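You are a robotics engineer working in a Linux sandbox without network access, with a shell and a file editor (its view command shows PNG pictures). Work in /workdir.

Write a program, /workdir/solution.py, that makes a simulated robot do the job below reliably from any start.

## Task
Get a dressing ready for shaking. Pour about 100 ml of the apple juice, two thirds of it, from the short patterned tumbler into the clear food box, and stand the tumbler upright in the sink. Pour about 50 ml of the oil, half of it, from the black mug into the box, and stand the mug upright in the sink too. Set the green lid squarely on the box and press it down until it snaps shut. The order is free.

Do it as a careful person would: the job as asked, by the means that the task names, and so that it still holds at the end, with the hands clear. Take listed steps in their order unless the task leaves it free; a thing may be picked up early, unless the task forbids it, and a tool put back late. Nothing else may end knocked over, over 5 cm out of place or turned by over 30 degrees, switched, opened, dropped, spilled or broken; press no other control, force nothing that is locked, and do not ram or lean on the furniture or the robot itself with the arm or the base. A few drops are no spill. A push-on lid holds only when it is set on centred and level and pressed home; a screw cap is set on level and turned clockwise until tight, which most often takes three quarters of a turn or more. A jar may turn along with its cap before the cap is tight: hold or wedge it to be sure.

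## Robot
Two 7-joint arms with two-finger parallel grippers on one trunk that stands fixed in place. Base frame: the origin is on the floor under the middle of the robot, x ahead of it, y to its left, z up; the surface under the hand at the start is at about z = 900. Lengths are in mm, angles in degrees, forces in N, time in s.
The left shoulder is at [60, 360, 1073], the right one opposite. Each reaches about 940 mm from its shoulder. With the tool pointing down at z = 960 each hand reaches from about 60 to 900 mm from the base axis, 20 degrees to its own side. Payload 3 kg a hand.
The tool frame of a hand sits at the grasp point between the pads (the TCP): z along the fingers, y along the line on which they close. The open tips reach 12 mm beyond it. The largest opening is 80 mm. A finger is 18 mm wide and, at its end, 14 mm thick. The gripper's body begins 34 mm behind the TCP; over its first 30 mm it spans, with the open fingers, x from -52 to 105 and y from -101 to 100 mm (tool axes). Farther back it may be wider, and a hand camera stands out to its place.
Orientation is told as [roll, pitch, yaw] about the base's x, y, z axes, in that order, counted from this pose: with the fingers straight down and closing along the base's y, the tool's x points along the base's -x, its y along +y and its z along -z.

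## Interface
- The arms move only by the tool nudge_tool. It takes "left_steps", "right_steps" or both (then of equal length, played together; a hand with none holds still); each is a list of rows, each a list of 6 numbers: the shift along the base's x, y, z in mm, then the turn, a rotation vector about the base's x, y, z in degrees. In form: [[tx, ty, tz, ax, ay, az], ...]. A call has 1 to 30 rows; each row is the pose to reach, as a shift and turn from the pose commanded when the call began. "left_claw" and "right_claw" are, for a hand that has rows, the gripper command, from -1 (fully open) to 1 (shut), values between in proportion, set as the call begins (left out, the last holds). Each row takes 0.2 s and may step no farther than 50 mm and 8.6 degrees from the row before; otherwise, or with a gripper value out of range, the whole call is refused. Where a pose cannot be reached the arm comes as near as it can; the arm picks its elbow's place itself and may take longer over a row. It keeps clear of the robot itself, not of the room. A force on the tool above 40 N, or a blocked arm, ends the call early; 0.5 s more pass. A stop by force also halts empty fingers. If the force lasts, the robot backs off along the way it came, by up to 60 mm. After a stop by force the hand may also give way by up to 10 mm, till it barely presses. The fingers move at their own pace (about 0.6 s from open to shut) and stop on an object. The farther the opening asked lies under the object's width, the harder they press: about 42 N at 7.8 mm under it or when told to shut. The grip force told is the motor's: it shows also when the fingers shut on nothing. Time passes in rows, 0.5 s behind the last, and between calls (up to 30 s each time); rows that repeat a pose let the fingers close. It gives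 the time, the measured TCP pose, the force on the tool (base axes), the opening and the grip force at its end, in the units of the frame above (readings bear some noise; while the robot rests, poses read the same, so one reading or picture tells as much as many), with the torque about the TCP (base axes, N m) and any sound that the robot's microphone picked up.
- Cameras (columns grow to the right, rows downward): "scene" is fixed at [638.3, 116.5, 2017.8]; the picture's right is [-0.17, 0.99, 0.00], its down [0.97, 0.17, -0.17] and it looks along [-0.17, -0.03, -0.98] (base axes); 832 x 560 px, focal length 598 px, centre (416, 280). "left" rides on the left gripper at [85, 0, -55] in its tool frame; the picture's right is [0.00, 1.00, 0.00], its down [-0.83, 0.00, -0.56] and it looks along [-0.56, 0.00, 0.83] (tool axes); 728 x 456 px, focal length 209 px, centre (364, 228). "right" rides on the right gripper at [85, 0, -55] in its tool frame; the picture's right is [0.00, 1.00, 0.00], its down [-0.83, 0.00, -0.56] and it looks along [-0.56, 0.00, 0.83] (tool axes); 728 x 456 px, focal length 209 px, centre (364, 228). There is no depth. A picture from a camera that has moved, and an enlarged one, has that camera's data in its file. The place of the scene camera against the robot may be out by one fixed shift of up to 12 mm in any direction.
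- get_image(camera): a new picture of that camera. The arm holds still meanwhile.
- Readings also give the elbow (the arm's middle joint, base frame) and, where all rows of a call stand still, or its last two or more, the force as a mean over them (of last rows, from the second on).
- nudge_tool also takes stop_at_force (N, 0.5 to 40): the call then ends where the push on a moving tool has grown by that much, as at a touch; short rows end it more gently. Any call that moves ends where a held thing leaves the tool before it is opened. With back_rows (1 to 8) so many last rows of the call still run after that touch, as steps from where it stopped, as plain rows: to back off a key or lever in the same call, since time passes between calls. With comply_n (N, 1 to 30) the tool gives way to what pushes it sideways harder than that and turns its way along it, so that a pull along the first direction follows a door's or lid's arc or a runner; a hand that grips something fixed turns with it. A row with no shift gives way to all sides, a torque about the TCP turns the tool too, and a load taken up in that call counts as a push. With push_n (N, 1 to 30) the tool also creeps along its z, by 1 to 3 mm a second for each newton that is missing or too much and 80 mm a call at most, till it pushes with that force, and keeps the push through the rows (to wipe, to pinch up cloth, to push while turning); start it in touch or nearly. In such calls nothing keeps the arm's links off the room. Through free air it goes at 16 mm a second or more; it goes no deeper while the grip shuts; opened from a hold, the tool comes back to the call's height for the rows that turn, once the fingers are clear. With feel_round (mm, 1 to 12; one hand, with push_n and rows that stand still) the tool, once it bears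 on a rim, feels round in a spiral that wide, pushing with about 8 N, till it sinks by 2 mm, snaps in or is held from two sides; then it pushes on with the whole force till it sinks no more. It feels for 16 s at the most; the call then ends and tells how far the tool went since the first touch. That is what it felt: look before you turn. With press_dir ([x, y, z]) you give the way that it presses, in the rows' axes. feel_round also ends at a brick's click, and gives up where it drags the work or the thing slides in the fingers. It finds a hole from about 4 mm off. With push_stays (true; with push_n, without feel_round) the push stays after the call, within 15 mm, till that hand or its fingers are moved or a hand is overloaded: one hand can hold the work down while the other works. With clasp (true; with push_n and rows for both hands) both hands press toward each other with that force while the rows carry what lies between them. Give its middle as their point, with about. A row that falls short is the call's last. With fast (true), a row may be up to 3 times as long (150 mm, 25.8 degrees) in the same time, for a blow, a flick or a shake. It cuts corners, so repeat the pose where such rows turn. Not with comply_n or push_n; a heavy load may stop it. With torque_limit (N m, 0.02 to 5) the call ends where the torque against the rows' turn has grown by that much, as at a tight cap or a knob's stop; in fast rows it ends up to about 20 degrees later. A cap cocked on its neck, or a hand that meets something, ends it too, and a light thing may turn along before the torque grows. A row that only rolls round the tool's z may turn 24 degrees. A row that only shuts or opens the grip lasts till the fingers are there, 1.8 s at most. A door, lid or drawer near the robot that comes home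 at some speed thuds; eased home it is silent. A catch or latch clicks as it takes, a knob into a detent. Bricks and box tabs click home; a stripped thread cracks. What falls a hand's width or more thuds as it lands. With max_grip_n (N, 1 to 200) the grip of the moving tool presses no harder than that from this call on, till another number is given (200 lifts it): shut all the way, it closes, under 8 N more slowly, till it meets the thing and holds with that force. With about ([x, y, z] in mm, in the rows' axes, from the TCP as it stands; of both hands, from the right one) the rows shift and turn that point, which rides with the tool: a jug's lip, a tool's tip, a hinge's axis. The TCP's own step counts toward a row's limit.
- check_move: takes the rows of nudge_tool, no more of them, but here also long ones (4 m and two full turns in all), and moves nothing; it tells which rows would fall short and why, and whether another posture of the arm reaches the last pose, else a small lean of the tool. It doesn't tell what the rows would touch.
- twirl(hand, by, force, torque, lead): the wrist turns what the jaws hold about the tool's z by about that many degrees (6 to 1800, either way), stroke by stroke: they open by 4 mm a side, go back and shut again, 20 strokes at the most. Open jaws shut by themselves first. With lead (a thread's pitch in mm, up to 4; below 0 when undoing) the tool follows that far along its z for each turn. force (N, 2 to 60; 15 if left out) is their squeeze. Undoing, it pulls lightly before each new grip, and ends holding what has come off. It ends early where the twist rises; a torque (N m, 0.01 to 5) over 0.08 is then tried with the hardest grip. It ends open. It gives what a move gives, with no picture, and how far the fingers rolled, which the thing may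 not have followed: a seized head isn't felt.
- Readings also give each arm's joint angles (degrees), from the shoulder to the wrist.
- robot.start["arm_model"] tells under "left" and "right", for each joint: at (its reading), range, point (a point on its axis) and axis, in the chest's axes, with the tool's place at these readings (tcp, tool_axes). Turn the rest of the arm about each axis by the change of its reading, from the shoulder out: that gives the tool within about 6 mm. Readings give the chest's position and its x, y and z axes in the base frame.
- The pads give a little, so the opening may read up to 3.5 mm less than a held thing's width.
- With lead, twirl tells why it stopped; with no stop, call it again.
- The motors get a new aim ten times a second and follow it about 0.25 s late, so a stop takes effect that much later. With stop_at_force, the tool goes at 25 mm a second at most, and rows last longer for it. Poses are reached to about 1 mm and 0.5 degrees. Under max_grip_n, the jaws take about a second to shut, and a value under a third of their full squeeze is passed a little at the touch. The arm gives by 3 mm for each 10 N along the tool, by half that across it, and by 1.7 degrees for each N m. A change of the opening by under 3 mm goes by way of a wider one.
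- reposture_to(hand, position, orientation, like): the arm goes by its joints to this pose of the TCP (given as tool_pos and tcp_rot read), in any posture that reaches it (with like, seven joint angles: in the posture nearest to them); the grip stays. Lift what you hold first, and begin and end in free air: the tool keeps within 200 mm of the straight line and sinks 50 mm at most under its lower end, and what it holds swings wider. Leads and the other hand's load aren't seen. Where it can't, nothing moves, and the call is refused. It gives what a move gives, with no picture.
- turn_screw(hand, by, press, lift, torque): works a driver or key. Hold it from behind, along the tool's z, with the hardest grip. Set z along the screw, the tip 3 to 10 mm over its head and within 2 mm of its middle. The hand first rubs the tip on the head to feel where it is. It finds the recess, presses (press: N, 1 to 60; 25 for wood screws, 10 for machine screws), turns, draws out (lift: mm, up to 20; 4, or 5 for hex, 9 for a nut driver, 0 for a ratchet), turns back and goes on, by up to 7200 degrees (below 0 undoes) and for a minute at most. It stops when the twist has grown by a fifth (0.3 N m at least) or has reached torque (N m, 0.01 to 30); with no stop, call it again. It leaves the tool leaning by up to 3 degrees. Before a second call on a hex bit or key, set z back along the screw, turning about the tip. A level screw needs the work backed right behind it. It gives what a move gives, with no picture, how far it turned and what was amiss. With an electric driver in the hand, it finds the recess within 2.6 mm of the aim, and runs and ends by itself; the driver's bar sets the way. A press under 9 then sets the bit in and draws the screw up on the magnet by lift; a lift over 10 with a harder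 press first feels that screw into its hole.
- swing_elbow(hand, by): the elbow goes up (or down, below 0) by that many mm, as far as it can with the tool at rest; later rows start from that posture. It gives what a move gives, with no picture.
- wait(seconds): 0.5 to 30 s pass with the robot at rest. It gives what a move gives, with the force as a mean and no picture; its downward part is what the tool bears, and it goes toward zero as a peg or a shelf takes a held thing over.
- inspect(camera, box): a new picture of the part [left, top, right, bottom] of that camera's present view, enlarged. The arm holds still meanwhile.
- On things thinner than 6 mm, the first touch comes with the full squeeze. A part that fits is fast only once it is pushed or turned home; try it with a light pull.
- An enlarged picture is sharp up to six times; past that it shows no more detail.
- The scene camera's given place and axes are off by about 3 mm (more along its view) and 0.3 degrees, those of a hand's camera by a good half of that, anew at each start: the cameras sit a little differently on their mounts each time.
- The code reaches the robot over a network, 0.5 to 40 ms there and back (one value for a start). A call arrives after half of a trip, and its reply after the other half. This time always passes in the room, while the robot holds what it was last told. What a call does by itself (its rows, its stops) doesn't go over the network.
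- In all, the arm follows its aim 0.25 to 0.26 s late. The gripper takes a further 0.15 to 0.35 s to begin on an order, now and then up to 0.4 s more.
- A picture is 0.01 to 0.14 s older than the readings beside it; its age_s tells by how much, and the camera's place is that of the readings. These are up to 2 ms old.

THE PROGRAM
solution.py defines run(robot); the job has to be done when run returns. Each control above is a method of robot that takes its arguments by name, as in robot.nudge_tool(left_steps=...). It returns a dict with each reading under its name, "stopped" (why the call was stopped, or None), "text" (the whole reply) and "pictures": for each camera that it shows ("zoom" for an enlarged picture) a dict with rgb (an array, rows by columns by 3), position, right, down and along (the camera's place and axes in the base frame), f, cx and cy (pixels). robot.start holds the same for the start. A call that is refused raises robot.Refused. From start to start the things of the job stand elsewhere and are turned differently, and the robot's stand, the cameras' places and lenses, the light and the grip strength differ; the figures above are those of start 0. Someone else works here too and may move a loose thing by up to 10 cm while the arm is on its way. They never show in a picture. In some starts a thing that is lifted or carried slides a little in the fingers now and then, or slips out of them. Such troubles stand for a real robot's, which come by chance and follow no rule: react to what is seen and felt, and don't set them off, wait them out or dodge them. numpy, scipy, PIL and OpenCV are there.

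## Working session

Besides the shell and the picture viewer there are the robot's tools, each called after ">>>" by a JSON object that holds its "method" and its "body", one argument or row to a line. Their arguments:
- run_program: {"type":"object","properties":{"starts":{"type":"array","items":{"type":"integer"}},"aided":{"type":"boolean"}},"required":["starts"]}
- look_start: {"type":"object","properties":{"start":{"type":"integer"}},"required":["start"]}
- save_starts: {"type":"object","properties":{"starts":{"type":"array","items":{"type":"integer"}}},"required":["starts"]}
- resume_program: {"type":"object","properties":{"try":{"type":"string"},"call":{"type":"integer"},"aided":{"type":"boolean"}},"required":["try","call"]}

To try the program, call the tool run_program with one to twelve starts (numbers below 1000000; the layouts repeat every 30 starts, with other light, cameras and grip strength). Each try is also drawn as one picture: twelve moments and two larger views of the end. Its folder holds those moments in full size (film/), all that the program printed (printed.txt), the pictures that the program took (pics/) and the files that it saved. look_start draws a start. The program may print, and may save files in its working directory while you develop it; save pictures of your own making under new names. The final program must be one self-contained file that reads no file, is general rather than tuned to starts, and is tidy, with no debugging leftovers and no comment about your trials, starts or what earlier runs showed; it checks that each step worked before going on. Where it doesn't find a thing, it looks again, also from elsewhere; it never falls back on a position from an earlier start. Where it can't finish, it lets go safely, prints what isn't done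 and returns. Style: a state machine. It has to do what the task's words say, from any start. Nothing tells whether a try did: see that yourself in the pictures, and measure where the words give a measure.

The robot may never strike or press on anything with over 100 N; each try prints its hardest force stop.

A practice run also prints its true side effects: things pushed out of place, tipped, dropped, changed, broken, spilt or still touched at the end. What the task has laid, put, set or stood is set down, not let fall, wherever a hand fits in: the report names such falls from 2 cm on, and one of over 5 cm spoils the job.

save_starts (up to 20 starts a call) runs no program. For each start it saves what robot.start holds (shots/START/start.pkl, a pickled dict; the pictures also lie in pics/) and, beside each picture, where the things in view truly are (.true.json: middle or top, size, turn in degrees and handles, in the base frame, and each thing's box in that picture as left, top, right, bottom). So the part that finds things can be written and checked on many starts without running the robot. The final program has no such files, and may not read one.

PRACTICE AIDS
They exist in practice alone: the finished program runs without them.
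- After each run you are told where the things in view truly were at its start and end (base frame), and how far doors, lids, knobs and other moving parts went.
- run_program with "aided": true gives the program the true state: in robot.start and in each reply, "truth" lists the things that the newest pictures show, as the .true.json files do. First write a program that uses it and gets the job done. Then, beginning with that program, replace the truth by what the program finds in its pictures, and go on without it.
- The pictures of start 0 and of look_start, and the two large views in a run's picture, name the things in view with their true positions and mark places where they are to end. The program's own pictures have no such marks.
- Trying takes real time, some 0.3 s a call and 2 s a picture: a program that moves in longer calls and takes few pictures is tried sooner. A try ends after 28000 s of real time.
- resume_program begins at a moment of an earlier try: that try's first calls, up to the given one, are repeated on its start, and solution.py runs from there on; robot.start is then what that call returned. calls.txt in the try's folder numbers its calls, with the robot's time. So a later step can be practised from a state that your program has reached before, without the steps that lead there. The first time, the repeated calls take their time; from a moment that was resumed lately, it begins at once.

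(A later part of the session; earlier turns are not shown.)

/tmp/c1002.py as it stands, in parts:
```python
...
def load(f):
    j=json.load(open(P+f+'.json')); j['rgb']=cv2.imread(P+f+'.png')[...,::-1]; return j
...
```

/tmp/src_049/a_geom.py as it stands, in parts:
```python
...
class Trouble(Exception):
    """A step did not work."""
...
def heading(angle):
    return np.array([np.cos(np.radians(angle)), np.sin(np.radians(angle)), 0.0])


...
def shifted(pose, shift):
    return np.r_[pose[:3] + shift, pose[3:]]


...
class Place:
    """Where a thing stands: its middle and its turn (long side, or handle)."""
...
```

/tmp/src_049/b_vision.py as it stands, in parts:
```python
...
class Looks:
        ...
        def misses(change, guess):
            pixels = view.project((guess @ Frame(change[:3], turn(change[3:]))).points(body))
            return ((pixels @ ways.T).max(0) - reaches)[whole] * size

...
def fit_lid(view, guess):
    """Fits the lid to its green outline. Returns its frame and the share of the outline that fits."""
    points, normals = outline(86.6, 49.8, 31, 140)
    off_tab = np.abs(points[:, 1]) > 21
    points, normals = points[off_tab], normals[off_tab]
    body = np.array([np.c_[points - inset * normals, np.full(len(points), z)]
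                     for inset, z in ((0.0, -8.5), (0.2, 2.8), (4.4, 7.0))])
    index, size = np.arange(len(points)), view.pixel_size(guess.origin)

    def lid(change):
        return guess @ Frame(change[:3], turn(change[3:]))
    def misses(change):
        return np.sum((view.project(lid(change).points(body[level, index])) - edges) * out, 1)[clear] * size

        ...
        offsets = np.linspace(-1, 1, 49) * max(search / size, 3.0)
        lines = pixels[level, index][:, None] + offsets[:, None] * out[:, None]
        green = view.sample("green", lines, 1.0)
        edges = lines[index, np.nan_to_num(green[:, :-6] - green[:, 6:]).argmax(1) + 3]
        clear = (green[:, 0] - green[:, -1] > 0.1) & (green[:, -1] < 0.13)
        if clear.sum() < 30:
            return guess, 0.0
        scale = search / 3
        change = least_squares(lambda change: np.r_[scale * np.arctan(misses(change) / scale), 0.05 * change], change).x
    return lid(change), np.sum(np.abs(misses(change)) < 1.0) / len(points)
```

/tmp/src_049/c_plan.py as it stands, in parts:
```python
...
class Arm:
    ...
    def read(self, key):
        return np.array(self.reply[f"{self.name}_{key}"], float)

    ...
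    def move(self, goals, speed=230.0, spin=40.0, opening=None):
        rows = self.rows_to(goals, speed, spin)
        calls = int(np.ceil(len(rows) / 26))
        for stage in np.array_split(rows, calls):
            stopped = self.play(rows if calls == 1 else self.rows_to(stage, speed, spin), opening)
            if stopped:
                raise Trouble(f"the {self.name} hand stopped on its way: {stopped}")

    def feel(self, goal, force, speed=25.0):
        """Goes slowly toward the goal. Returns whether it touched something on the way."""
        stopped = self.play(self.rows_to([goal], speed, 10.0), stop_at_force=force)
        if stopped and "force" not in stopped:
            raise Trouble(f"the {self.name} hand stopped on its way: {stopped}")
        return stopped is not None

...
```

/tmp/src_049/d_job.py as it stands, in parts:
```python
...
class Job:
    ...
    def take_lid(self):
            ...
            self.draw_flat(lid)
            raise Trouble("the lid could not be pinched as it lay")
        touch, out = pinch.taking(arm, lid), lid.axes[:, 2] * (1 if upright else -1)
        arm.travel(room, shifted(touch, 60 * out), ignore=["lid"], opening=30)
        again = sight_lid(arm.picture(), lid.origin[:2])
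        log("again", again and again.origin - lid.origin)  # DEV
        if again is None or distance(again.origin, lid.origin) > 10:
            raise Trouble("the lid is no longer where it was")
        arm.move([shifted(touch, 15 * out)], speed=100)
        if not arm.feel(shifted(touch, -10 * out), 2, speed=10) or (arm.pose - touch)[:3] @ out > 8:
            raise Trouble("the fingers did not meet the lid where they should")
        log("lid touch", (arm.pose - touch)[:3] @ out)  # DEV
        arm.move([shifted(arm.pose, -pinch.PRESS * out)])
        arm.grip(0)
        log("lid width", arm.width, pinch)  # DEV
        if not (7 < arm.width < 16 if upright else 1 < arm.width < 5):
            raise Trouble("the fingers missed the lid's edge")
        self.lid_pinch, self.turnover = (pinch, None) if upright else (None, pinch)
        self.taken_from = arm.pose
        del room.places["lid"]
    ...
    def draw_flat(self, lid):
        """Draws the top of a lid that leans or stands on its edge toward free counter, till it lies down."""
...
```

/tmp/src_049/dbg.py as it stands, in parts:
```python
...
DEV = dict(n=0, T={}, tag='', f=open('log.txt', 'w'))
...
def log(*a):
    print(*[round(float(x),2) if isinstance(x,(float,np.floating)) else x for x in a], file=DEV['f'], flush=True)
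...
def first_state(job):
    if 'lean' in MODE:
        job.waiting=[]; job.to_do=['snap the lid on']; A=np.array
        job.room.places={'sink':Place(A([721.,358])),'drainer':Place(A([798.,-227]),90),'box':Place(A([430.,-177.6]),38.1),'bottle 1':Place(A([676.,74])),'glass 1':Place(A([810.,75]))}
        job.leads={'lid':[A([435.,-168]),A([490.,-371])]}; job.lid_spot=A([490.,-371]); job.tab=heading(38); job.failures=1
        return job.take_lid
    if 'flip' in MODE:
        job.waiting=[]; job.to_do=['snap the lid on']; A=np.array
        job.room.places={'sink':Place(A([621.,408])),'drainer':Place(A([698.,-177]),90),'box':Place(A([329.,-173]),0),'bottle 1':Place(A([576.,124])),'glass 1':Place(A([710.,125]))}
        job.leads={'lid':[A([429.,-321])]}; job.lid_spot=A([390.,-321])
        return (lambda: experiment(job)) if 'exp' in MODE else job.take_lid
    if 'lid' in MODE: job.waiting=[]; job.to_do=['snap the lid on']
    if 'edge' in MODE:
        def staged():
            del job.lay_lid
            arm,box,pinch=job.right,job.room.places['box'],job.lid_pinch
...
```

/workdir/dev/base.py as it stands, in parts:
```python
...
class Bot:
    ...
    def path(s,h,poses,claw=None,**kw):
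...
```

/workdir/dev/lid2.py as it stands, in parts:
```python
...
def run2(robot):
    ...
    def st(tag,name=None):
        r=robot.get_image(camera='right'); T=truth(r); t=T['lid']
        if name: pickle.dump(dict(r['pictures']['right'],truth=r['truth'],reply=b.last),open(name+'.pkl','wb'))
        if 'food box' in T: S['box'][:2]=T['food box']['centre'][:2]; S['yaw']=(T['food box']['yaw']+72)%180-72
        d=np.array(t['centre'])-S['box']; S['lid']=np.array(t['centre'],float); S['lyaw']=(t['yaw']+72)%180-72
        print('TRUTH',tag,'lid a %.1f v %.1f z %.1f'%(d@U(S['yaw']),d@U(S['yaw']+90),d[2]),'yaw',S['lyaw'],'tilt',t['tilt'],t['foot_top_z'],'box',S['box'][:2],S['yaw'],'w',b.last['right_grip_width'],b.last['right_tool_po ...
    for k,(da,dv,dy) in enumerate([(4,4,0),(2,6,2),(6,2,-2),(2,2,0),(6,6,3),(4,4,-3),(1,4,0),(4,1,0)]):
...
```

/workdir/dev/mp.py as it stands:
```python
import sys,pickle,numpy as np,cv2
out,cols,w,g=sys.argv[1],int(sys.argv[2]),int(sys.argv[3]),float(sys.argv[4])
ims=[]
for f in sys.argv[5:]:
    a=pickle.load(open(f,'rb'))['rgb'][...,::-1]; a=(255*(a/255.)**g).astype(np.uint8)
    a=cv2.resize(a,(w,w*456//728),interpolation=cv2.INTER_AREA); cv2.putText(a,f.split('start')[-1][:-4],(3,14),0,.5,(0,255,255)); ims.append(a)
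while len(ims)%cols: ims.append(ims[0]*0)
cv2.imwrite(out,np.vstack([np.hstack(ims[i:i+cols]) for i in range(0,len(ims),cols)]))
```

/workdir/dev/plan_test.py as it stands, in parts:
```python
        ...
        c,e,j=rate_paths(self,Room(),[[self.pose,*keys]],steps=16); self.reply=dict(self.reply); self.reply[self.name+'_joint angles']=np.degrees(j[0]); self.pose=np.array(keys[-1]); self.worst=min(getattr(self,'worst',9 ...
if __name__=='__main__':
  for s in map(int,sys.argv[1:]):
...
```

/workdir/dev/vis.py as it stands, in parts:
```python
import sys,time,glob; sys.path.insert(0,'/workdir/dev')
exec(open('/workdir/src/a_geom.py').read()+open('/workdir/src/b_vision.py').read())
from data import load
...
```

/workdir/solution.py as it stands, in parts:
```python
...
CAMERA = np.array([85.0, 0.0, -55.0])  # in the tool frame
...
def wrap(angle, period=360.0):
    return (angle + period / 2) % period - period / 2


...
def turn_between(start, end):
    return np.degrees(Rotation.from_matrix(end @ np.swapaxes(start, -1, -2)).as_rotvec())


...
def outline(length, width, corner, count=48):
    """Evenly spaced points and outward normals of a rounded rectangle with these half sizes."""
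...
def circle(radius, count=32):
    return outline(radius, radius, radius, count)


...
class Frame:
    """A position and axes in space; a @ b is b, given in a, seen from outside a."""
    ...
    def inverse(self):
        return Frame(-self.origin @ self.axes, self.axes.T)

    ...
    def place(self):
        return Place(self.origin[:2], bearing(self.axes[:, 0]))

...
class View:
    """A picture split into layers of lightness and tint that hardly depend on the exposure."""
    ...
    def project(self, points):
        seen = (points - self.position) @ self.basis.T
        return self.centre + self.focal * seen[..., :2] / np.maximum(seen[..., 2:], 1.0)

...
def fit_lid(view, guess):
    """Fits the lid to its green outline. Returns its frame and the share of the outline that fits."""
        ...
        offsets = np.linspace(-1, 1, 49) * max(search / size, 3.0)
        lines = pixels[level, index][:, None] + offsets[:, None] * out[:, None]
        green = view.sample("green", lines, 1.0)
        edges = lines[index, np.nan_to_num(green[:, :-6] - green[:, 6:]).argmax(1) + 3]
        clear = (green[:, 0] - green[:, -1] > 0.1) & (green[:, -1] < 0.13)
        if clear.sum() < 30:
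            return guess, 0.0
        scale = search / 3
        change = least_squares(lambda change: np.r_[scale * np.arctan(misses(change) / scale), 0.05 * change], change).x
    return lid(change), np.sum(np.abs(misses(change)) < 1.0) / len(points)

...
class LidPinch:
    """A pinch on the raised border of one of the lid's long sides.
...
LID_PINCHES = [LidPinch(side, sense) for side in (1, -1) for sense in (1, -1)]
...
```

View /tmp/lay.png

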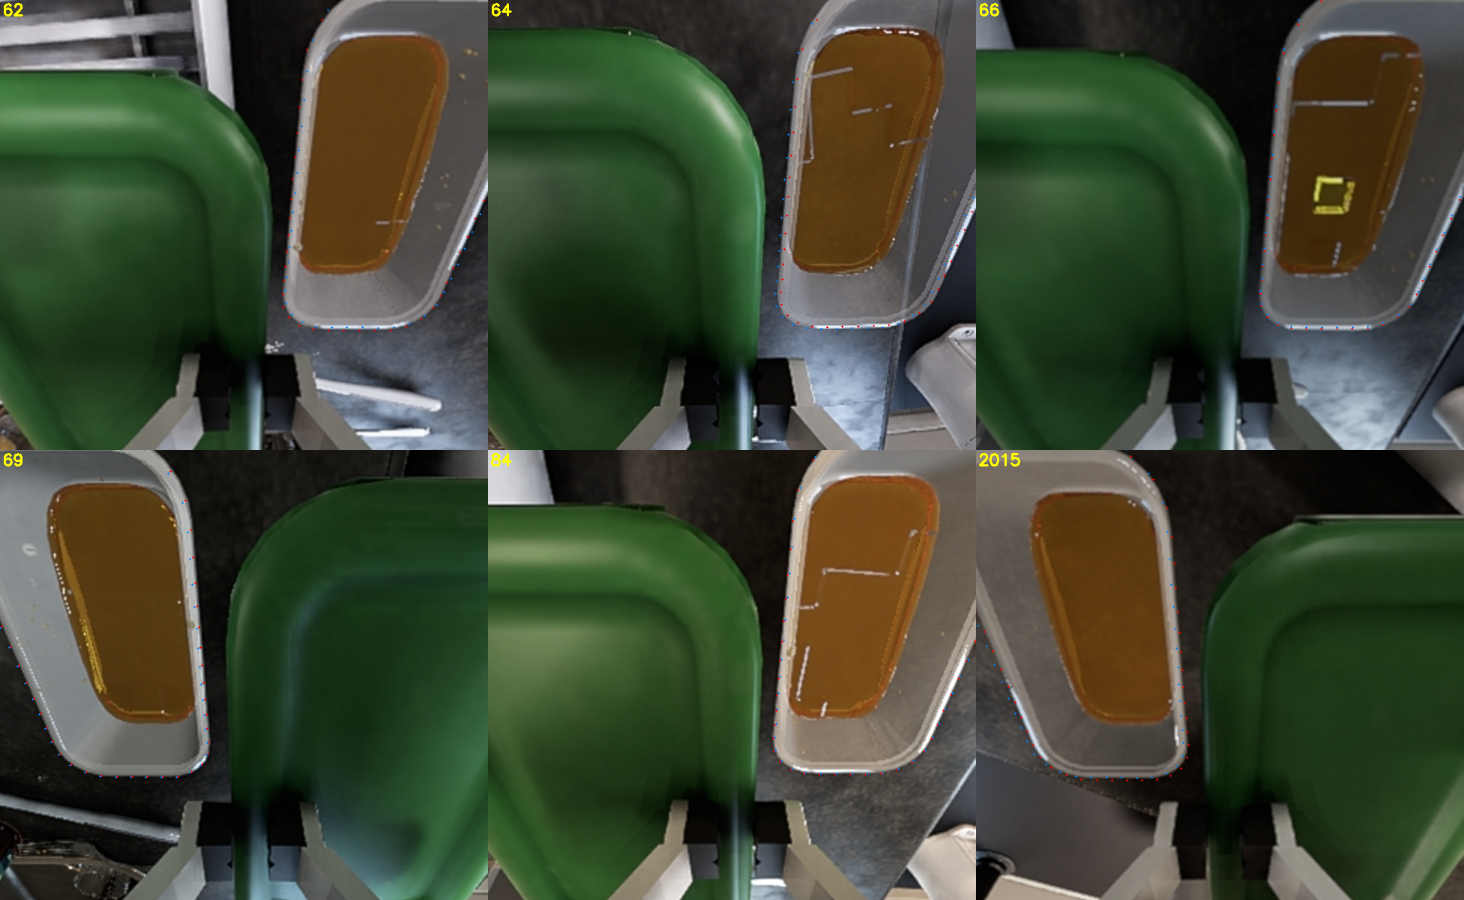

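```bash
cd /workdir; cat > /tmp/lay2.py <<'E'
import sys,json,glob,numpy as np,cv2
sys.path.insert(0,'/workdir')
import solution as S
from solution import *
np.set_printoptions(precision=1,suppress=True,linewidth=200)
C=np.array([[0,1,0],[-0.829,0,-0.559],[-0.559,0,0.829]])
ims=[]
for s in (62,64,66,84):
    d=[d for d in glob.glob(f'runs/0[45]*_start{s}') if d[5:8] in('049','050','051')][0]
    f=sorted(glob.glob(d+'/pics/*_right.png'))[-1]
    j=json.load(open(f[:-3]+'json')); j['rgb']=cv2.imread(f)[...,::-1]; v=View(j)
    B=np.array([j['right'],j['down'],j['along']]); axes=B.T@C; tool=Frame(np.array(j['position'])-axes@CAMERA,axes)
    pi=LidPinch(1,1); lid,share=fit_lid(v,tool@pi.held)
    a=cv2.resize(cv2.imread(f),None,fx=2,fy=2,interpolation=cv2.INTER_CUBIC)
    g=cv2.resize(cv2.cvtColor(np.uint8(np.clip(128+400*v.layers['green'],0,255)),cv2.COLOR_GRAY2BGR),None,fx=2,fy=2)
    points, normals = outline(86.6, 49.8, 31, 140)
    for im in (a,g):
      for fr,col in ((lid,(0,0,255)),(tool@pi.held,(255,128,0))):
        for inset,z in ((0,-8.5),(0.2,2.8)):
            for q in v.project(fr.points(np.c_[points-inset*normals,np.full(140,z)])): cv2.circle(im,tuple(np.int32(2*q+1)),1,col,-1)
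    ims.append(np.vstack([a[150:850,480:840],g[150:850,480:840]]))
cv2.imwrite('/tmp/lay.png',np.hstack(ims))
E
python /tmp/lay2.py
```

```text
(no output)
```

View /tmp/lay.png

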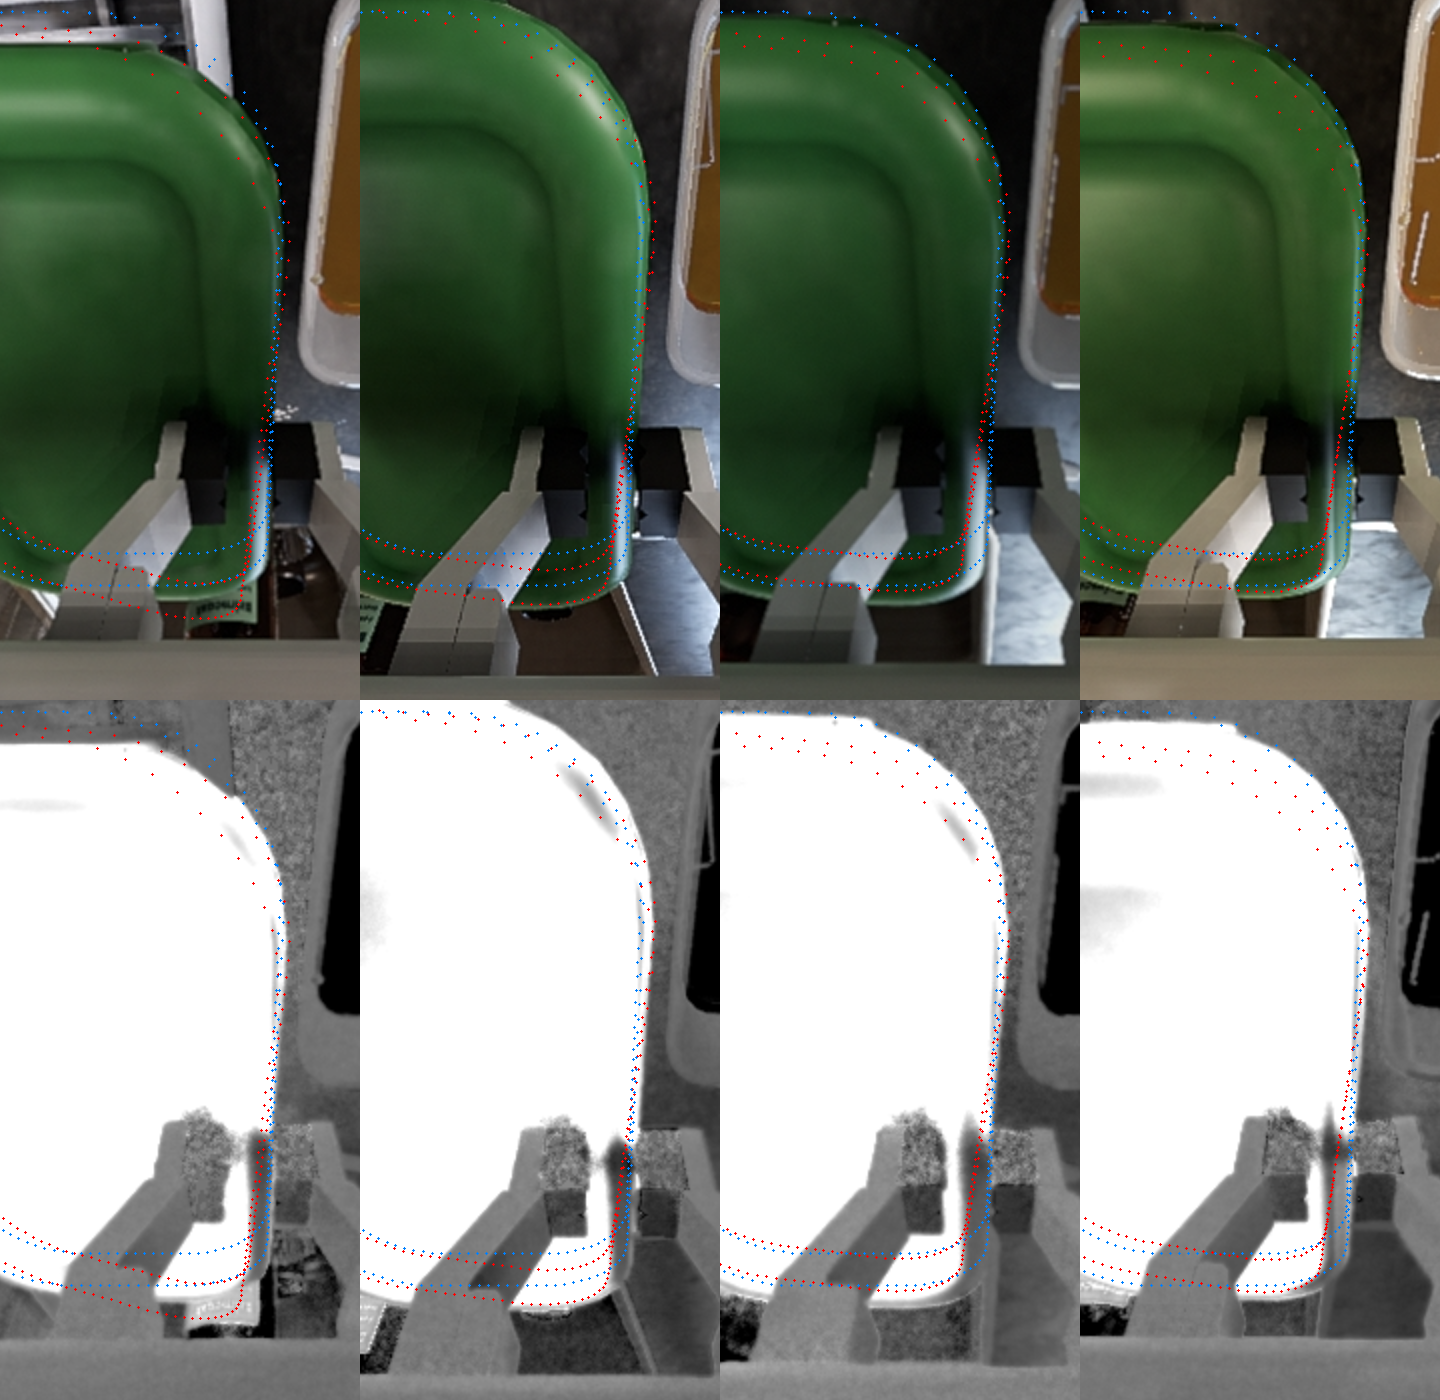

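```bash
cd /workdir; cat > /tmp/lay3.py <<'E'
import sys,json,glob,pickle,numpy as np,cv2,inspect
sys.path.insert(0,'/workdir')
import solution as S
from solution import *
from multiprocessing import Pool
np.set_printoptions(precision=1,suppress=True,linewidth=200)
src=inspect.getsource(S.fit_lid)
def variant(w):
    ns=dict(S.__dict__); ns['W']=np.array(w); exec(src.replace('0.05 * change','W * change'),ns); return ns['fit_lid']
VAR={'old':variant([.05]*6),'yaw2':variant([.05]*5+[2]),'yaw5':variant([.05]*5+[5]),'yaw5r':variant([.05,.05,.05,.3,.05,5]),'yaw5y':variant([.05,.5,.05,.3,.05,5])}
C=np.array([[0,1,0],[-0.829,0,-0.559],[-0.559,0,0.829]])
def job(f):
    if f.endswith('pkl'):
        j=pickle.load(open(f,'rb')); r=j['reply']
        if not 7<r['right_grip_width']<16: return None
        t=[x for x in j['truth'] if x['name']=='lid']
        if not t: return None
        t=t[0]
    else:
        j=json.load(open(f[:-3]+'json')); j['rgb']=cv2.imread(f)[...,::-1]; t=None
    v=View(j); B=np.array([j['right'],j['down'],j['along']]); axes=B.T@C; tool=Frame(np.array(j['position'])-axes@CAMERA,axes)
    pi=max(LID_PINCHES,key=lambda pi:VAR['yaw5'](v,tool@pi.held)[1])
    out={}
    for n,fn in VAR.items():
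        lid,share=fn(v,tool@pi.held); h=(tool@pi.held).inverse()@lid
        e=np.r_[(lid.origin-t['centre'])@tool.axes,wrap(lid.place.yaw-t['yaw'],180),lid.tilt-t['tilt']] if t else np.zeros(5)
        out[n]=(e,share,np.r_[h.origin,turn_between(np.eye(3),h.axes)])
    return f,out
if __name__=='__main__':
    fs=[f for f in sorted(glob.glob('runs/0[2-4]*_start*/*_lay_lid.pkl')) if int(f[5:8])>=28]
    with Pool(8) as p: R=[r for r in p.map(job,fs) if r]
    print(len(R))
    for n in VAR:
        E=np.array([r[1][n][0] for r in R]); print(n,'rms',np.sqrt((E**2).mean(0)).round(2),'max',np.abs(E).max(0),'share min',round(min(r[1][n][1] for r in R),2))
    for f,o in R:
        if abs(o['old'][0][3])>1.6 or abs(o['yaw5'][0][3])>1.6: print(f,o['old'][0],o['yaw5'][0],o['yaw5r'][0],o['old'][2])
    for s in (62,64,66,84,87):
        d=[d for d in glob.glob(f'runs/0[45]*_start{s}') if d[5:8] in('049','050','051')][0]
        f,o=job(sorted(glob.glob(d+'/pics/*_right.png'))[-1])
        for n in o: print(s,n,o[n][2],round(o[n][1],2))
E
OMP_NUM_THREADS=1 python /tmp/lay3.py
```

```text
79
old rms [2.  1.5 2.  1.3 1.5] max [4.5 5.4 4.9 4.8 5.7] share min 0.59
yaw2 rms [1.9 1.2 2.  0.5 1.5] max [4.2 3.2 5.1 1.1 5.5] share min 0.46
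yaw5 rms [1.9 1.1 2.  0.3 1.7] max [4.2 3.  5.1 0.9 6.2] share min 0.5
yaw5r rms [1.9 1.1 2.  0.3 1.4] max [4.1 3.  5.1 0.9 4.6] share min 0.5
yaw5y rms [1.9 1.1 2.  0.3 1.4] max [4.2 3.  5.  0.9 4.9] share min 0.5
runs/028_start8/17_lay_lid.pkl [-3.3  0.5  1.1  1.8  0. ] [-3.1 -0.2  1.4  0.6  0.8] [-3.  -0.2  1.3  0.6  0.6] [-4.6  0.2 -1.1 -0.6 -0.3  1.3]
runs/028_start9/22_lay_lid.pkl [-4.5 -5.3  0.8 -4.8  2.5] [-2.6 -1.5  2.  -0.3 -2. ] [-2.5 -1.5  2.1 -0.3 -1.6] [ 7.2 -3.8 -1.3  5.   2.4 -4.6]
runs/029_start10/17_lay_lid.pkl [-2.7  1.3  1.1  1.8 -0.8] [-2.5  0.4  1.5  0.4 -0.4] [-2.5  0.4  1.5  0.4 -0.4] [-3.3 -0.9 -1.   0.4 -0.3  1.6]
runs/029_start17/24_lay_lid.pkl [-2.2  3.5 -1.5  1.7  1.6] [-1.6  2.5 -1.2  0.1  0.8] [-1.6  2.5 -1.1  0.1  0.7] [ 0.5 -3.3  1.7  2.4 -1.1  1.7]
runs/046_start2/23_lay_lid.pkl [-3.  -5.4 -0.7 -3.7  5.2] [-0.6 -0.1  1.4  0.3 -1.7] [-0.5 -0.1  1.6  0.2 -1.7] [ 5.5 -5.5  0.4  8.   1.8 -4.1]
runs/046_start2/29_lay_lid.pkl [-1.4 -0.7  0.  -2.6 -0.2] [-1.1  0.9 -1.3 -0.4  0.2] [-0.7  1.   0.6 -0.4 -1.6] [ 3.7 -1.2 -0.4  2.4  0.8 -2.4]
runs/046_start22/24_lay_lid.pkl [ 1.4  1.4 -1.5  1.7 -0.8] [ 1.4  0.6 -1.1  0.4 -0.6] [ 1.5  0.6 -1.1  0.4 -0.6] [ 1.1 -0.7  1.   0.8 -0.5  1.3]
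runs/047_start2/07_lay_lid.pkl [-1.3 -0.5  1.2 -2.   1.1] [-0.8  0.6  1.6 -0.1  2.5] [-0.9  0.5  1.5 -0.1  2.1] [ 1.6 -1.  -0.7 -1.8  0.7 -1.9]
runs/047_start2/14_lay_lid.pkl [-1.3 -1.1  0.7 -2.1  0.9] [-1.1 -0.1  1.3 -0.1  2.2] [-1.  -0.1  1.3 -0.1  2. ] [ 1.5 -1.1 -0.7 -2.   0.7 -2.1]
runs/047_start2/21_lay_lid.pkl [-1.6 -0.9  1.3 -2.4  0.8] [-1.2  0.1  2.  -0.1  2.2] [-1.3  0.2  1.8 -0.1  1.7] [ 1.4 -1.3 -0.5 -1.8  0.8 -2.4]
runs/047_start2/28_lay_lid.pkl [-1.5 -0.4  1.3 -2.2  1.1] [-1.2  0.6  1.8 -0.   2.2] [-1.1  0.7  1.7 -0.1  2.2] [ 1.4 -1.2 -0.6 -1.9  0.8 -2.2]
runs/047_start2/35_lay_lid.pkl [-2.1 -1.2  0.4 -2.1  1. ] [-1.8 -0.5  0.9 -0.1  1.8] [-1.8 -0.4  0.8 -0.1  1.6] [ 1.5 -1.1 -0.5 -2.   0.9 -2.1]
runs/047_start2/42_lay_lid.pkl [-1.7 -0.9  0.7 -2.1  0.9] [-1.4  0.1  1.2 -0.1  1.9] [-1.4  0.2  1.  -0.1  1.8] [ 1.5 -1.2 -0.6 -1.9  0.9 -2.1]
runs/047_start2/49_lay_lid.pkl [-1.3 -1.2  1.1 -2.1  0.9] [-1.  -0.3  1.5 -0.1  1.7] [-0.9 -0.5  1.6 -0.1  2.1] [ 1.5 -1.1 -0.5 -1.8  0.9 -2. ]
runs/048_start2/07_lay_lid.pkl [-1.1 -1.2  0.8 -1.7 -0.9] [-0.9 -0.1  1.3  0.2 -0.3] [-0.9 -0.1  1.1  0.2 -0.5] [ 2.9 -1.2 -1.9  0.4  0.6 -2. ]
runs/048_start2/14_lay_lid.pkl [-1.3 -0.5  0.5 -1.9 -0.7] [-0.7  0.8  0.7  0.  -0.9] [-0.7  0.8  0.7  0.  -0.9] [ 3.2 -0.9 -0.6  0.9  0.8 -2. ]
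runs/048_start4/07_lay_lid.pkl [-3.  -2.2 -0.  -3.9  2.6] [-2.   0.4  0.8 -0.6 -0.2] [-2.   0.4  0.8 -0.7 -0.2] [ 1.9 -2.3 -0.5  5.2  1.7 -3.3]
62 old [ 1.3 -3.4  5.3 12.   0.9 -3.5] 0.62
62 yaw2 [ 3.8 -0.5  4.   7.8 -0.8 -0.3] 0.65
62 yaw5 [ 4.1 -0.2  3.9  7.4 -0.9 -0. ] 0.63
62 yaw5r [ 3.9 -0.1  3.8  7.1 -1.  -0. ] 0.63
62 yaw5y [ 4.1 -0.1  3.7  6.9 -0.9  0. ] 0.63
64 old [-0.5 -2.2  6.3  5.2  1.7 -3.7] 0.69
64 yaw2 [-2.4  0.8  5.4  1.2 -0.2 -0.2] 0.67
64 yaw5 [-2.4  0.9  5.2  0.8 -0.3 -0.1] 0.67
64 yaw5r [-2.4  0.9  5.2  0.8 -0.3 -0.1] 0.67
64 yaw5y [-2.4  0.9  5.2  0.8 -0.3 -0.1] 0.66
66 old [ 2.4 -3.4  1.9  4.2  2.1 -4.7] 0.68
66 yaw2 [ 0.1  0.   0.8 -0.5 -0.3 -0.7] 0.69
66 yaw5 [ 0.2  0.5  0.6 -1.3 -0.5 -0.1] 0.66
66 yaw5r [ 0.1  0.4  0.6 -1.2 -0.6 -0.1] 0.65
66 yaw5y [ 0.2  0.4  0.6 -1.1 -0.5 -0.1] 0.67
84 old [ 3.6 -3.7  0.7  6.7  2.1 -4.6] 0.65
84 yaw2 [ 1.4  1.2 -1.9 -1.8 -0.3 -0.1] 0.78
84 yaw5 [ 1.3  1.2 -2.  -2.1 -0.5 -0.1] 0.77
84 yaw5r [ 1.3  1.2 -1.9 -1.9 -0.5 -0.1] 0.75
84 yaw5y [ 1.3  1.2 -1.9 -1.9 -0.5 -0.1] 0.76
87 old [-3.6  0.3 -6.2  0.8 -5.4 -0.5] 0.46
87 yaw2 [-3.5  0.1 -6.3  0.9 -5.3 -0.2] 0.49
87 yaw5 [-3.5  0.1 -6.5  1.  -5.3 -0. ] 0.48
87 yaw5r [-3.5  0.1 -6.3  0.9 -5.2 -0. ] 0.47
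87 yaw5y [-3.6  0.  -5.7  0.3 -5.  -0. ] 0.49
```

```bash
cd /workdir; python - <<'E'
p='src/b_vision.py'; s=open(p).read()
old='''    """Fits the lid to its green outline. Returns its frame and the share of the outline that fits."""
'''
new='''    """Fits the held lid to its green outline. Returns its frame and the share of the outline that fits."""
    stiffness = np.array([0.05, 0.05, 0.05, 0.3, 0.05, 5.0])  # it may slide and tip between the pads, but not twist
'''
assert old in s; s=s.replace(old,new)
old='''        change = least_squares(lambda change: np.r_[scale * np.arctan(misses(change) / scale), 0.05 * change], change).x
'''
new='''        change = least_squares(lambda x: np.r_[scale * np.arctan(misses(x) / scale), stiffness * x], change).x
'''
assert old in s; s=s.replace(old,new)
open(p,'w').write(s)

p='src/d_job.py'; s=open(p).read()
old='''        arm.move([shifted(touch, 15 * out)], speed=100)
        if not arm.feel(shifted(touch, -10 * out), 2, speed=10) or (arm.pose - touch)[:3] @ out > 8:
            raise Trouble("the fingers did not meet the lid where they should")
'''
new='''        met = arm.feel(shifted(touch, 15 * out), 3) or arm.feel(shifted(touch, -10 * out), 2, speed=10)
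        log("met", met, (arm.pose - touch)[:3] @ out)  # DEV
        if not met or (arm.pose - touch)[:3] @ out > 8:
            if met and abs(lid.tilt - 90) < 70:
                arm.move([shifted(touch, 60 * out)], speed=80)
                self.draw_flat(lid)
            raise Trouble("the fingers did not meet the lid where they should")
'''
assert old in s; s=s.replace(old,new)
open(p,'w').write(s)

p='src/dbg.py'; s=open(p).read()
old="    if 'flip' in MODE:\n"
new='''    if 'r1002' in MODE:
        job.waiting=[]; job.to_do=['snap the lid on']; A=np.array
        job.room.places={'sink':Place(A([671.,458])),'drainer':Place(A([746.9,-128.1]),90),'box':Place(A([441.,-91]),32.),'bottle 1':Place(A([626.,174])),'glass 1':Place(A([760.,175]))}
        job.leads={'lid':[A([517.,-127]),A([440.,-271])]}; job.lid_spot=A([440.,-271]); job.tab=heading(-148); job.failures=2
        return job.take_lid
'''+old
s=s.replace(old,new,1); open(p,'w').write(s)
E
./build.sh r1002
```

```text
1644 ../solution.py
```

>>> {"method": "resume_program", "body": {
  "try": "051_start1002",
  "call": 100,
  "aided": true
}}

```text
start 1002: the program ran to its end; ended at 470 s after 45 calls; force stops 0; side effects: none; picture: runs/052_start1002/film.png
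truly, at the start (base frame, mm): patterned tumbler middle [702.0, 109.0, 946.0], turned -78.0 degrees; food box middle [441.0, -91.0, 930.0], turned -148.0 degrees; sink bowl top [671.0, 458.0, 750.0], turned -90.0 degrees; mug middle [411.0, 399.0, 941.0], turned -14.0 degrees; beer bottle middle [626.0, 174.0, 1004.0], turned -90.0 degrees; dish drainer middle [748.0, -127.0, 950.0], turned -90.0 degrees; dish brush middle [539.0, 125.0, 922.0], turned -24.0 degrees; table fork middle [499.0, 212.0, 907.0], turned -17.0 degrees; lid middle [440.0, -271.0, 913.0], turned -90.0 degrees; mixer tap spout middle [879.0, 578.0, 1170.0], turned to 24.0 degrees (shut 0.0, open 60.0); tall glass middle [760.0, 175.0, 964.0], turned -82.0 degrees
truly, at the end (base frame, mm): patterned tumbler middle [591.0, 393.0, 796.0], turned -52.0 degrees; food box middle [442.0, -87.0, 930.0], turned -149.0 degrees; sink bowl top [671.0, 458.0, 750.0], turned -90.0 degrees; mug middle [609.0, 547.0, 791.0], turned -133.0 degrees; table fork middle [499.0, 212.0, 907.0], turned -17.0 degrees; beer bottle middle [626.0, 174.0, 1004.0], turned -90.0 degrees; sink plug middle [415.0, 680.0, 913.0], turned -90.0 degrees
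truly, parts that move: mixer tap spout turns from 0 (shut) to 60 (open) degrees: 24 at the start, 24 to 24 on the way, 24 at the end; relief valve slides from 0 (shut) to 8 (open) mm: -0 at the start, -0 to -0 on the way, -0 at the end; soap pump slides from 0 (shut) to 11 (open) mm: -0 at the start, -0 to -0 on the way, -0 at the end; tap lever turns from 0 (shut) to 40 (open) degrees: 0 at the start, 0 to 0 on the way, 0 at the end; sprayer plunger slides from 0 (shut) to 85 (open) mm: 0 at the start, 0 to 0 on the way, 0 at the end; thumb lever turns from 0 (shut) to 14 (open) degrees: -0 at the start, -0 to -0 on the way, -0 at the end
take_lid: the fingers did not meet the lid where they should
take_lid: the lid could not be pinched as it lay
take_lid: the lid could not be pinched as it lay
take_lid: the lid could not be pinched as it lay
take_lid: the lid could not be pinched as it lay
Not done: snap the lid on
```

```bash
cd /workdir; cut -c1-200 runs/052_start1002/log.txt; python dev/mp.py /tmp/m.png 3 480 0.8 runs/052_start1002/*.pkl
```

```text
== take_lid 410.2
travel [ 517.   -65.9 1089.2   90.     0.    20. ] [125.7 120.5 115.4 115.4] [38.9 40.5 53.7 62.6] 1100.2
   seen 1 lid [ 517.4 -126.8] 48.85 score 40.82 939.06 err (array([ 1.4,  1.2, -0.2]), 41)
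lidplan (LidPinch(side=-1, sense=-1), Place(xy=array([441., -91.]), yaw=212.0)) [ 46.6   2.1   6.1  54.9 112.1  89.2  96.6  70. ] [57.6 54.2 54.5 42.6 37.8 33.6 23.8 17.6]
travel [ 531.  -138.  1025.2   48.7   36.8    0.4] [115.4  98.6  60.1  20.3] [62.8 57.9 57.8 60.9] 1089.25
again [ 0.6 -2.  -0.8]
met True 31.36
travel [ 462.5  -78.9 1028.   -40.7    0.     0. ] [25.3 64.4 86.  54. ] [60.  40.7 39.2 40.9] 1065.0
== recover_lid 432.0
== take_lid 437.4
travel [ 623.3 -203.  1089.2  -30.    -0.    20. ] [122.3 104.5  98.4  98.4] [52.5 54.1 53.3 53.3] 1100.0
travel [ 580.7 -172.6 1089.2  -30.    -0.    20. ] [98.4 98.4 98.4 99. ] [52.4 52.9 56.3 59.1] 1089.25
   seen 6 lid [ 529.8 -141. ] 47.04 score 9.34 914.11 err (array([ 0.8, -0. ,  1. ]), 3)
lidplan (LidPinch(side=-1, sense=-1), Place(xy=array([441., -91.]), yaw=212.0)) [ 72.7 -26.2 -24.5  97.7 112.1  89.2  96.6  70. ] [51.5 44.8 45.3 42.6 37.8 33.5 23.8 17.7]
== recover_lid 440.9
== take_lid 446.5
travel [ 582.7 -171.6 1089.2  -30.    -0.    20. ] [143.8 121.3  98.8  98.8] [55.4 55.6 57.5 58.9] 1134.25
   seen 9 lid [ 529.7 -141.1] 47.15 score 9.21 914.28 err (array([ 0.7, -0.1,  1.1]), 3)
lidplan (LidPinch(side=-1, sense=-1), Place(xy=array([441., -91.]), yaw=212.0)) [ 72.7 -26.1 -24.3  97.8 112.1  89.2  96.6  70. ] [51.4 44.6 45.2 42.6 37.8 33.5 23.8 17.7]
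== recover_lid 447.7
== take_lid 453.3
travel [ 582.6 -171.6 1089.2  -30.    -0.    20. ] [143.7 121.2  98.8  98.8] [55.1 55.4 57.4 59. ] 1134.25
   seen 12 lid [ 529.9 -141.2] 46.98 score 9.64 914.25 err (array([ 0.9, -0.2,  1. ]), 3)
lidplan (LidPinch(side=-1, sense=-1), Place(xy=array([441., -91.]), yaw=212.0)) [ 72.8 -25.8 -23.9  97.5 112.1  89.2  96.6  70. ] [51.7 45.  45.5 42.6 37.8 33.5 23.8 17.7]
== recover_lid 455.1
== take_lid 460.2
travel [ 582.8 -171.7 1089.2  -30.    -0.    20. ] [143.7 121.2  98.8  98.8] [55.2 55.5 57.5 59.1] 1134.25
   seen 15 lid [ 529.5 -141.3] 47.06 score 9.69 913.98 err (array([ 0.5, -0.3,  1.1]), 3)
lidplan (LidPinch(side=-1, sense=-1), Place(xy=array([441., -91.]), yaw=212.0)) [ 72.9 -25.9 -24.1  97.7 112.1  89.2  96.6  70. ] [51.6 44.9 45.4 42.6 37.8 33.5 23.8 17.7]
== recover_lid 461.4
== finish 466.9
travel [ 330. -640. 1280.    0.    0.    0.] [143.7 154.5 301.2 344. ] [55.3 53.9 52.4 57.6] 1134.25
```

View /tmp/m.png

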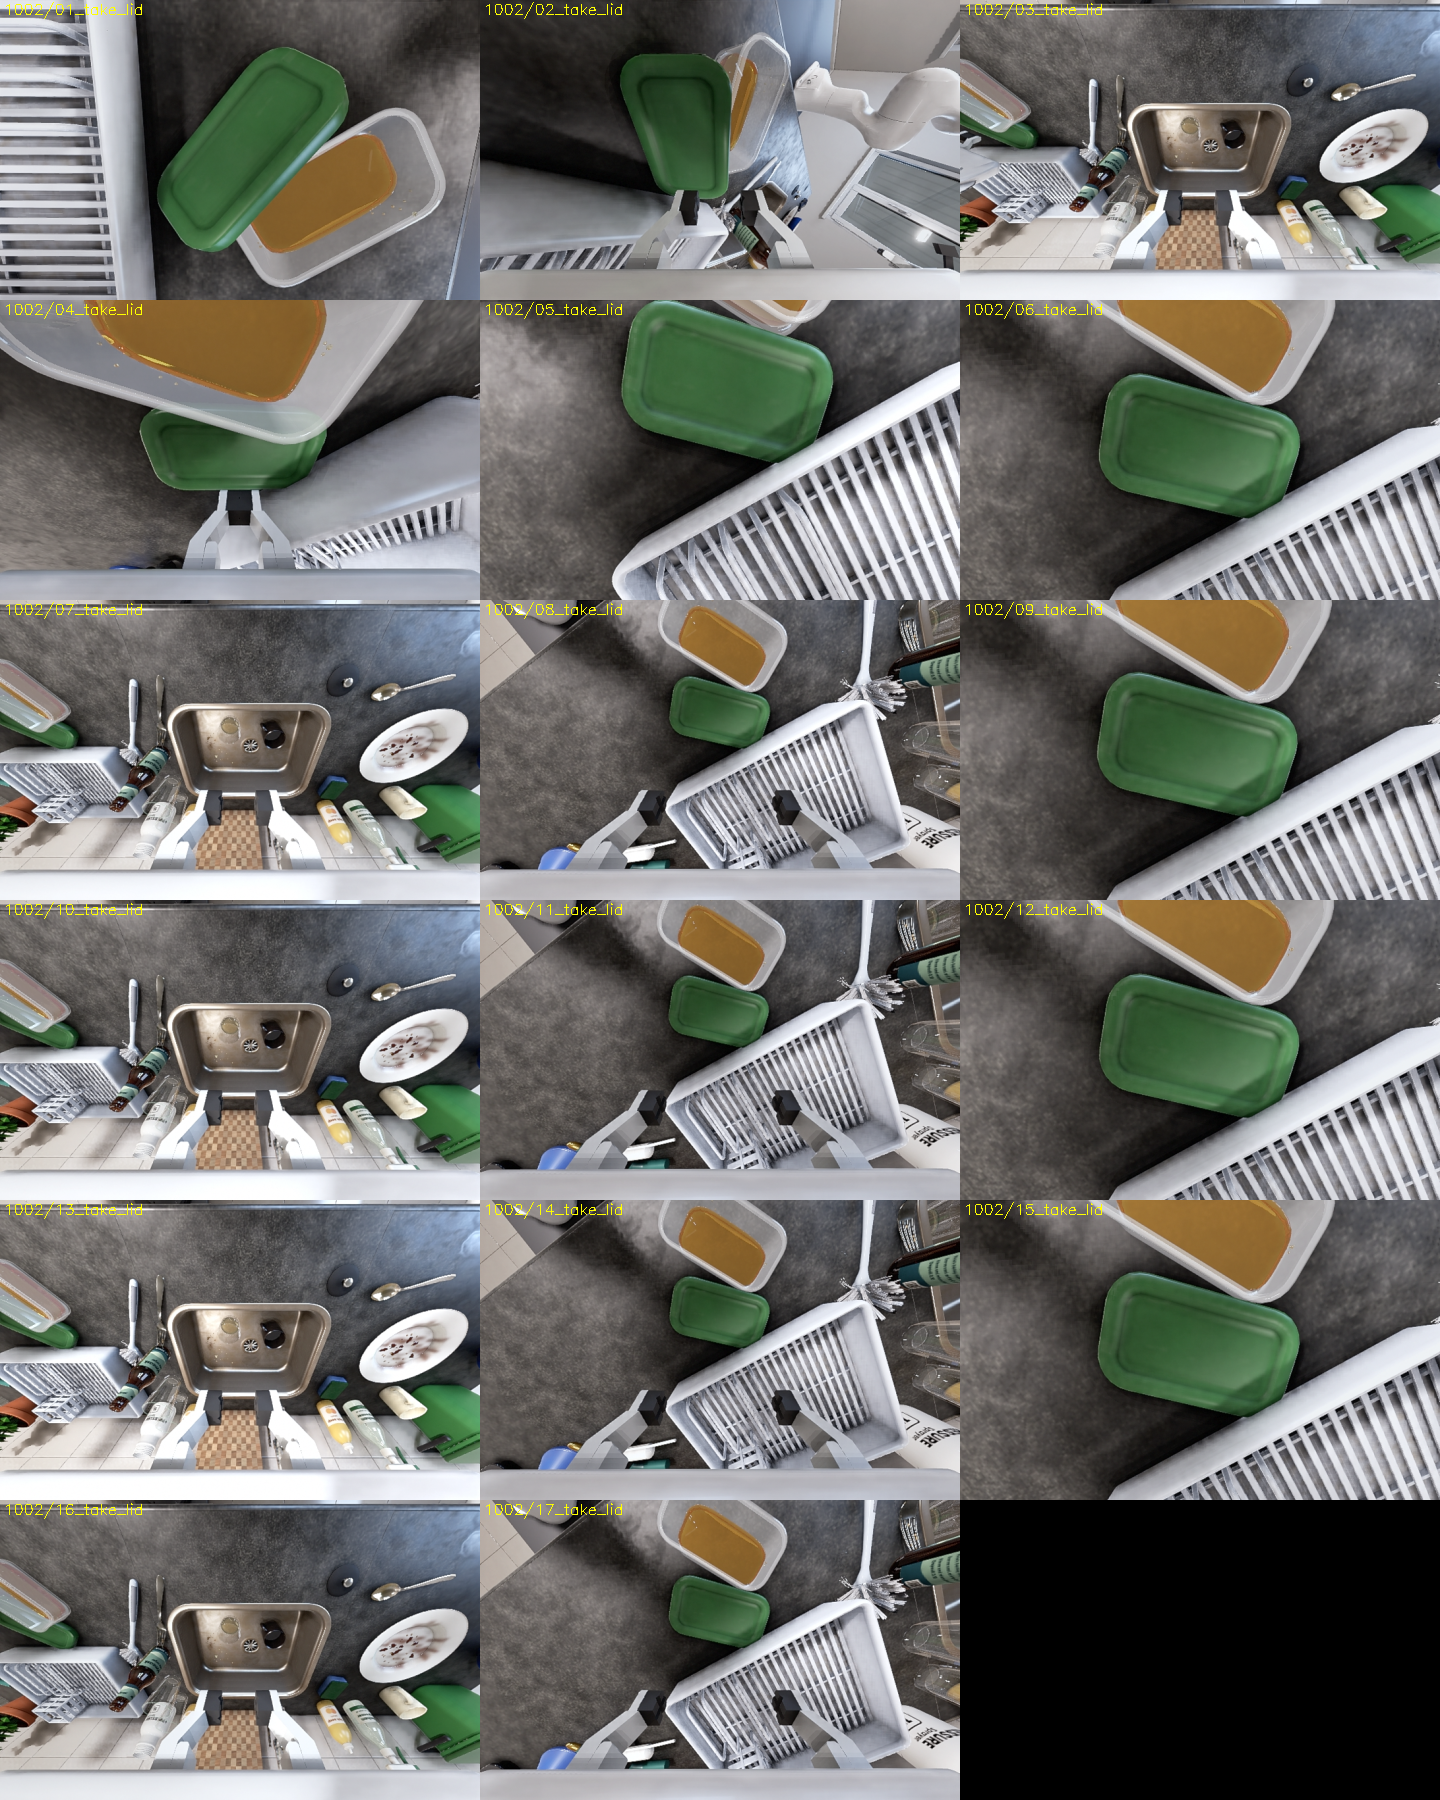

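```bash
cd /workdir; grep -n "def draw_flat" -B26 -A18 src/d_job.py | sed -n 1,50p; tail -c 1200 src/c_plan.py >/dev/null; grep -n "def plan_turnover" -A16 src/c_plan.py
```

```text
297-            raise Trouble("the lid could not be pinched as it lay")
298-        touch, out = pinch.taking(arm, lid), lid.axes[:, 2] * (1 if upright else -1)
299-        arm.travel(room, shifted(touch, 60 * out), ignore=["lid"], opening=30)
300-        again = sight_lid(arm.picture(), lid.origin[:2])
301-        log("again", again and again.origin - lid.origin)  # DEV
302-        if again is None or distance(again.origin, lid.origin) > 10:
303-            raise Trouble("the lid is no longer where it was")
304-        met = arm.feel(shifted(touch, 15 * out), 3) or arm.feel(shifted(touch, -10 * out), 2, speed=10)
305-        log("met", met, (arm.pose - touch)[:3] @ out)  # DEV
306-        if not met or (arm.pose - touch)[:3] @ out > 8:
307-            if met and abs(lid.tilt - 90) < 70:
308-                arm.move([shifted(touch, 60 * out)], speed=80)
309-                self.draw_flat(lid)
310-            raise Trouble("the fingers did not meet the lid where they should")
311-        log("lid touch", (arm.pose - touch)[:3] @ out)  # DEV
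312-        arm.move([shifted(arm.pose, -pinch.PRESS * out)])
313-        arm.grip(0)
314-        log("lid width", arm.width, pinch)  # DEV
315-        if not (7 < arm.width < 16 if upright else 1 < arm.width < 5):
316-            raise Trouble("the fingers missed the lid's edge")
317-        self.lid_pinch, self.turnover = (pinch, None) if upright else (None, pinch)
318-        self.taken_from = arm.pose
319-        del room.places["lid"]
320-        arm.move([shifted(arm.pose, (30 + 50 * np.linalg.norm(out[:2])) * UP)], speed=80)
321-        return self.lay_lid if upright else self.pass_lid
322-
323:    def draw_flat(self, lid):
324-        """Draws the top of a lid that leans or stands on its edge toward free counter, till it lies down."""
325-        arm, room = self.right, self.room
326-        top = max(lid.points([(0, 50, 0), (0, -50, 0), (86, 0, 0), (-86, 0, 0)]), key=lambda point: point[2])
327-        ways = np.outer((1, -1), heading(bearing(lid.axes[:, 2])))
328-        for way in ways:
329-            lying = lid.origin + 70 * way
330-            if room.on_open_counter(lying[:2]) and room.clearance(np.r_[lying, 15][None], ["lid"]) > 0:
331-                start = np.r_[top[:2], max(top[2], BOX_TOP + 22) + 45] - 35 * way
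332-                behind = [arm.pose_for(start, turn(bearing(closing) * UP) @ FINGERS_DOWN) for closing in ways]
333-                if arm.reach(room, behind, opening=0) and not arm.feel(shifted(arm.pose, -50 * UP), 2):
334-                    arm.feel(shifted(arm.pose, 90 * way), 3)
335-                    self.leads["lid"] = [lying[:2]]
336-                return
337-
338-    def pass_lid(self):
339-        """Passes the lid, which is upside down, from the right hand to the left one."""
340-        left, right, turnover = self.left, self.right, self.turnover
341-        right.travel(self.room, turnover.offering(right), turnover.spheres(), low=True, speed=130)
460:def plan_turnover(arm, room, lid):
461-    """The pinch on the skirt from which the way to the left hand is shortest; None if there is no room."""
462-    cases = [Turnover(pinch, end) for pinch in LID_PINCHES for end in (1, -1)]
463-    paths = []
464-    for turnover in cases:
465-        start = turnover.taking(arm, lid)
466-        paths.append([arm.pose, at_height(start, 1025), start, at_height(start, 1025), turnover.offering(arm)])
467-    paths = np.array(paths)
468-    clearance, ease, _ = rate_paths(arm, room, paths, ignore=["lid", "counter"])
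469-    scores = merit(clearance[:, 1:], ease[:, 1:], 15.0) - length_of(paths[:, 3:]) / 300
470-    k = np.argmax(scores - unsteadiness(paths[:, 2], lid, room.places["box"]))
471-    log("turnplan", scores, cases[k], clearance[k], ease[k], paths[k, 2:])  # DEV
472-    return cases[k] if passable(clearance[k, :3], ease[k, :3]) else None
473-
474-
475-# ------------------------------------------------------------------------------------ motion
476-
```

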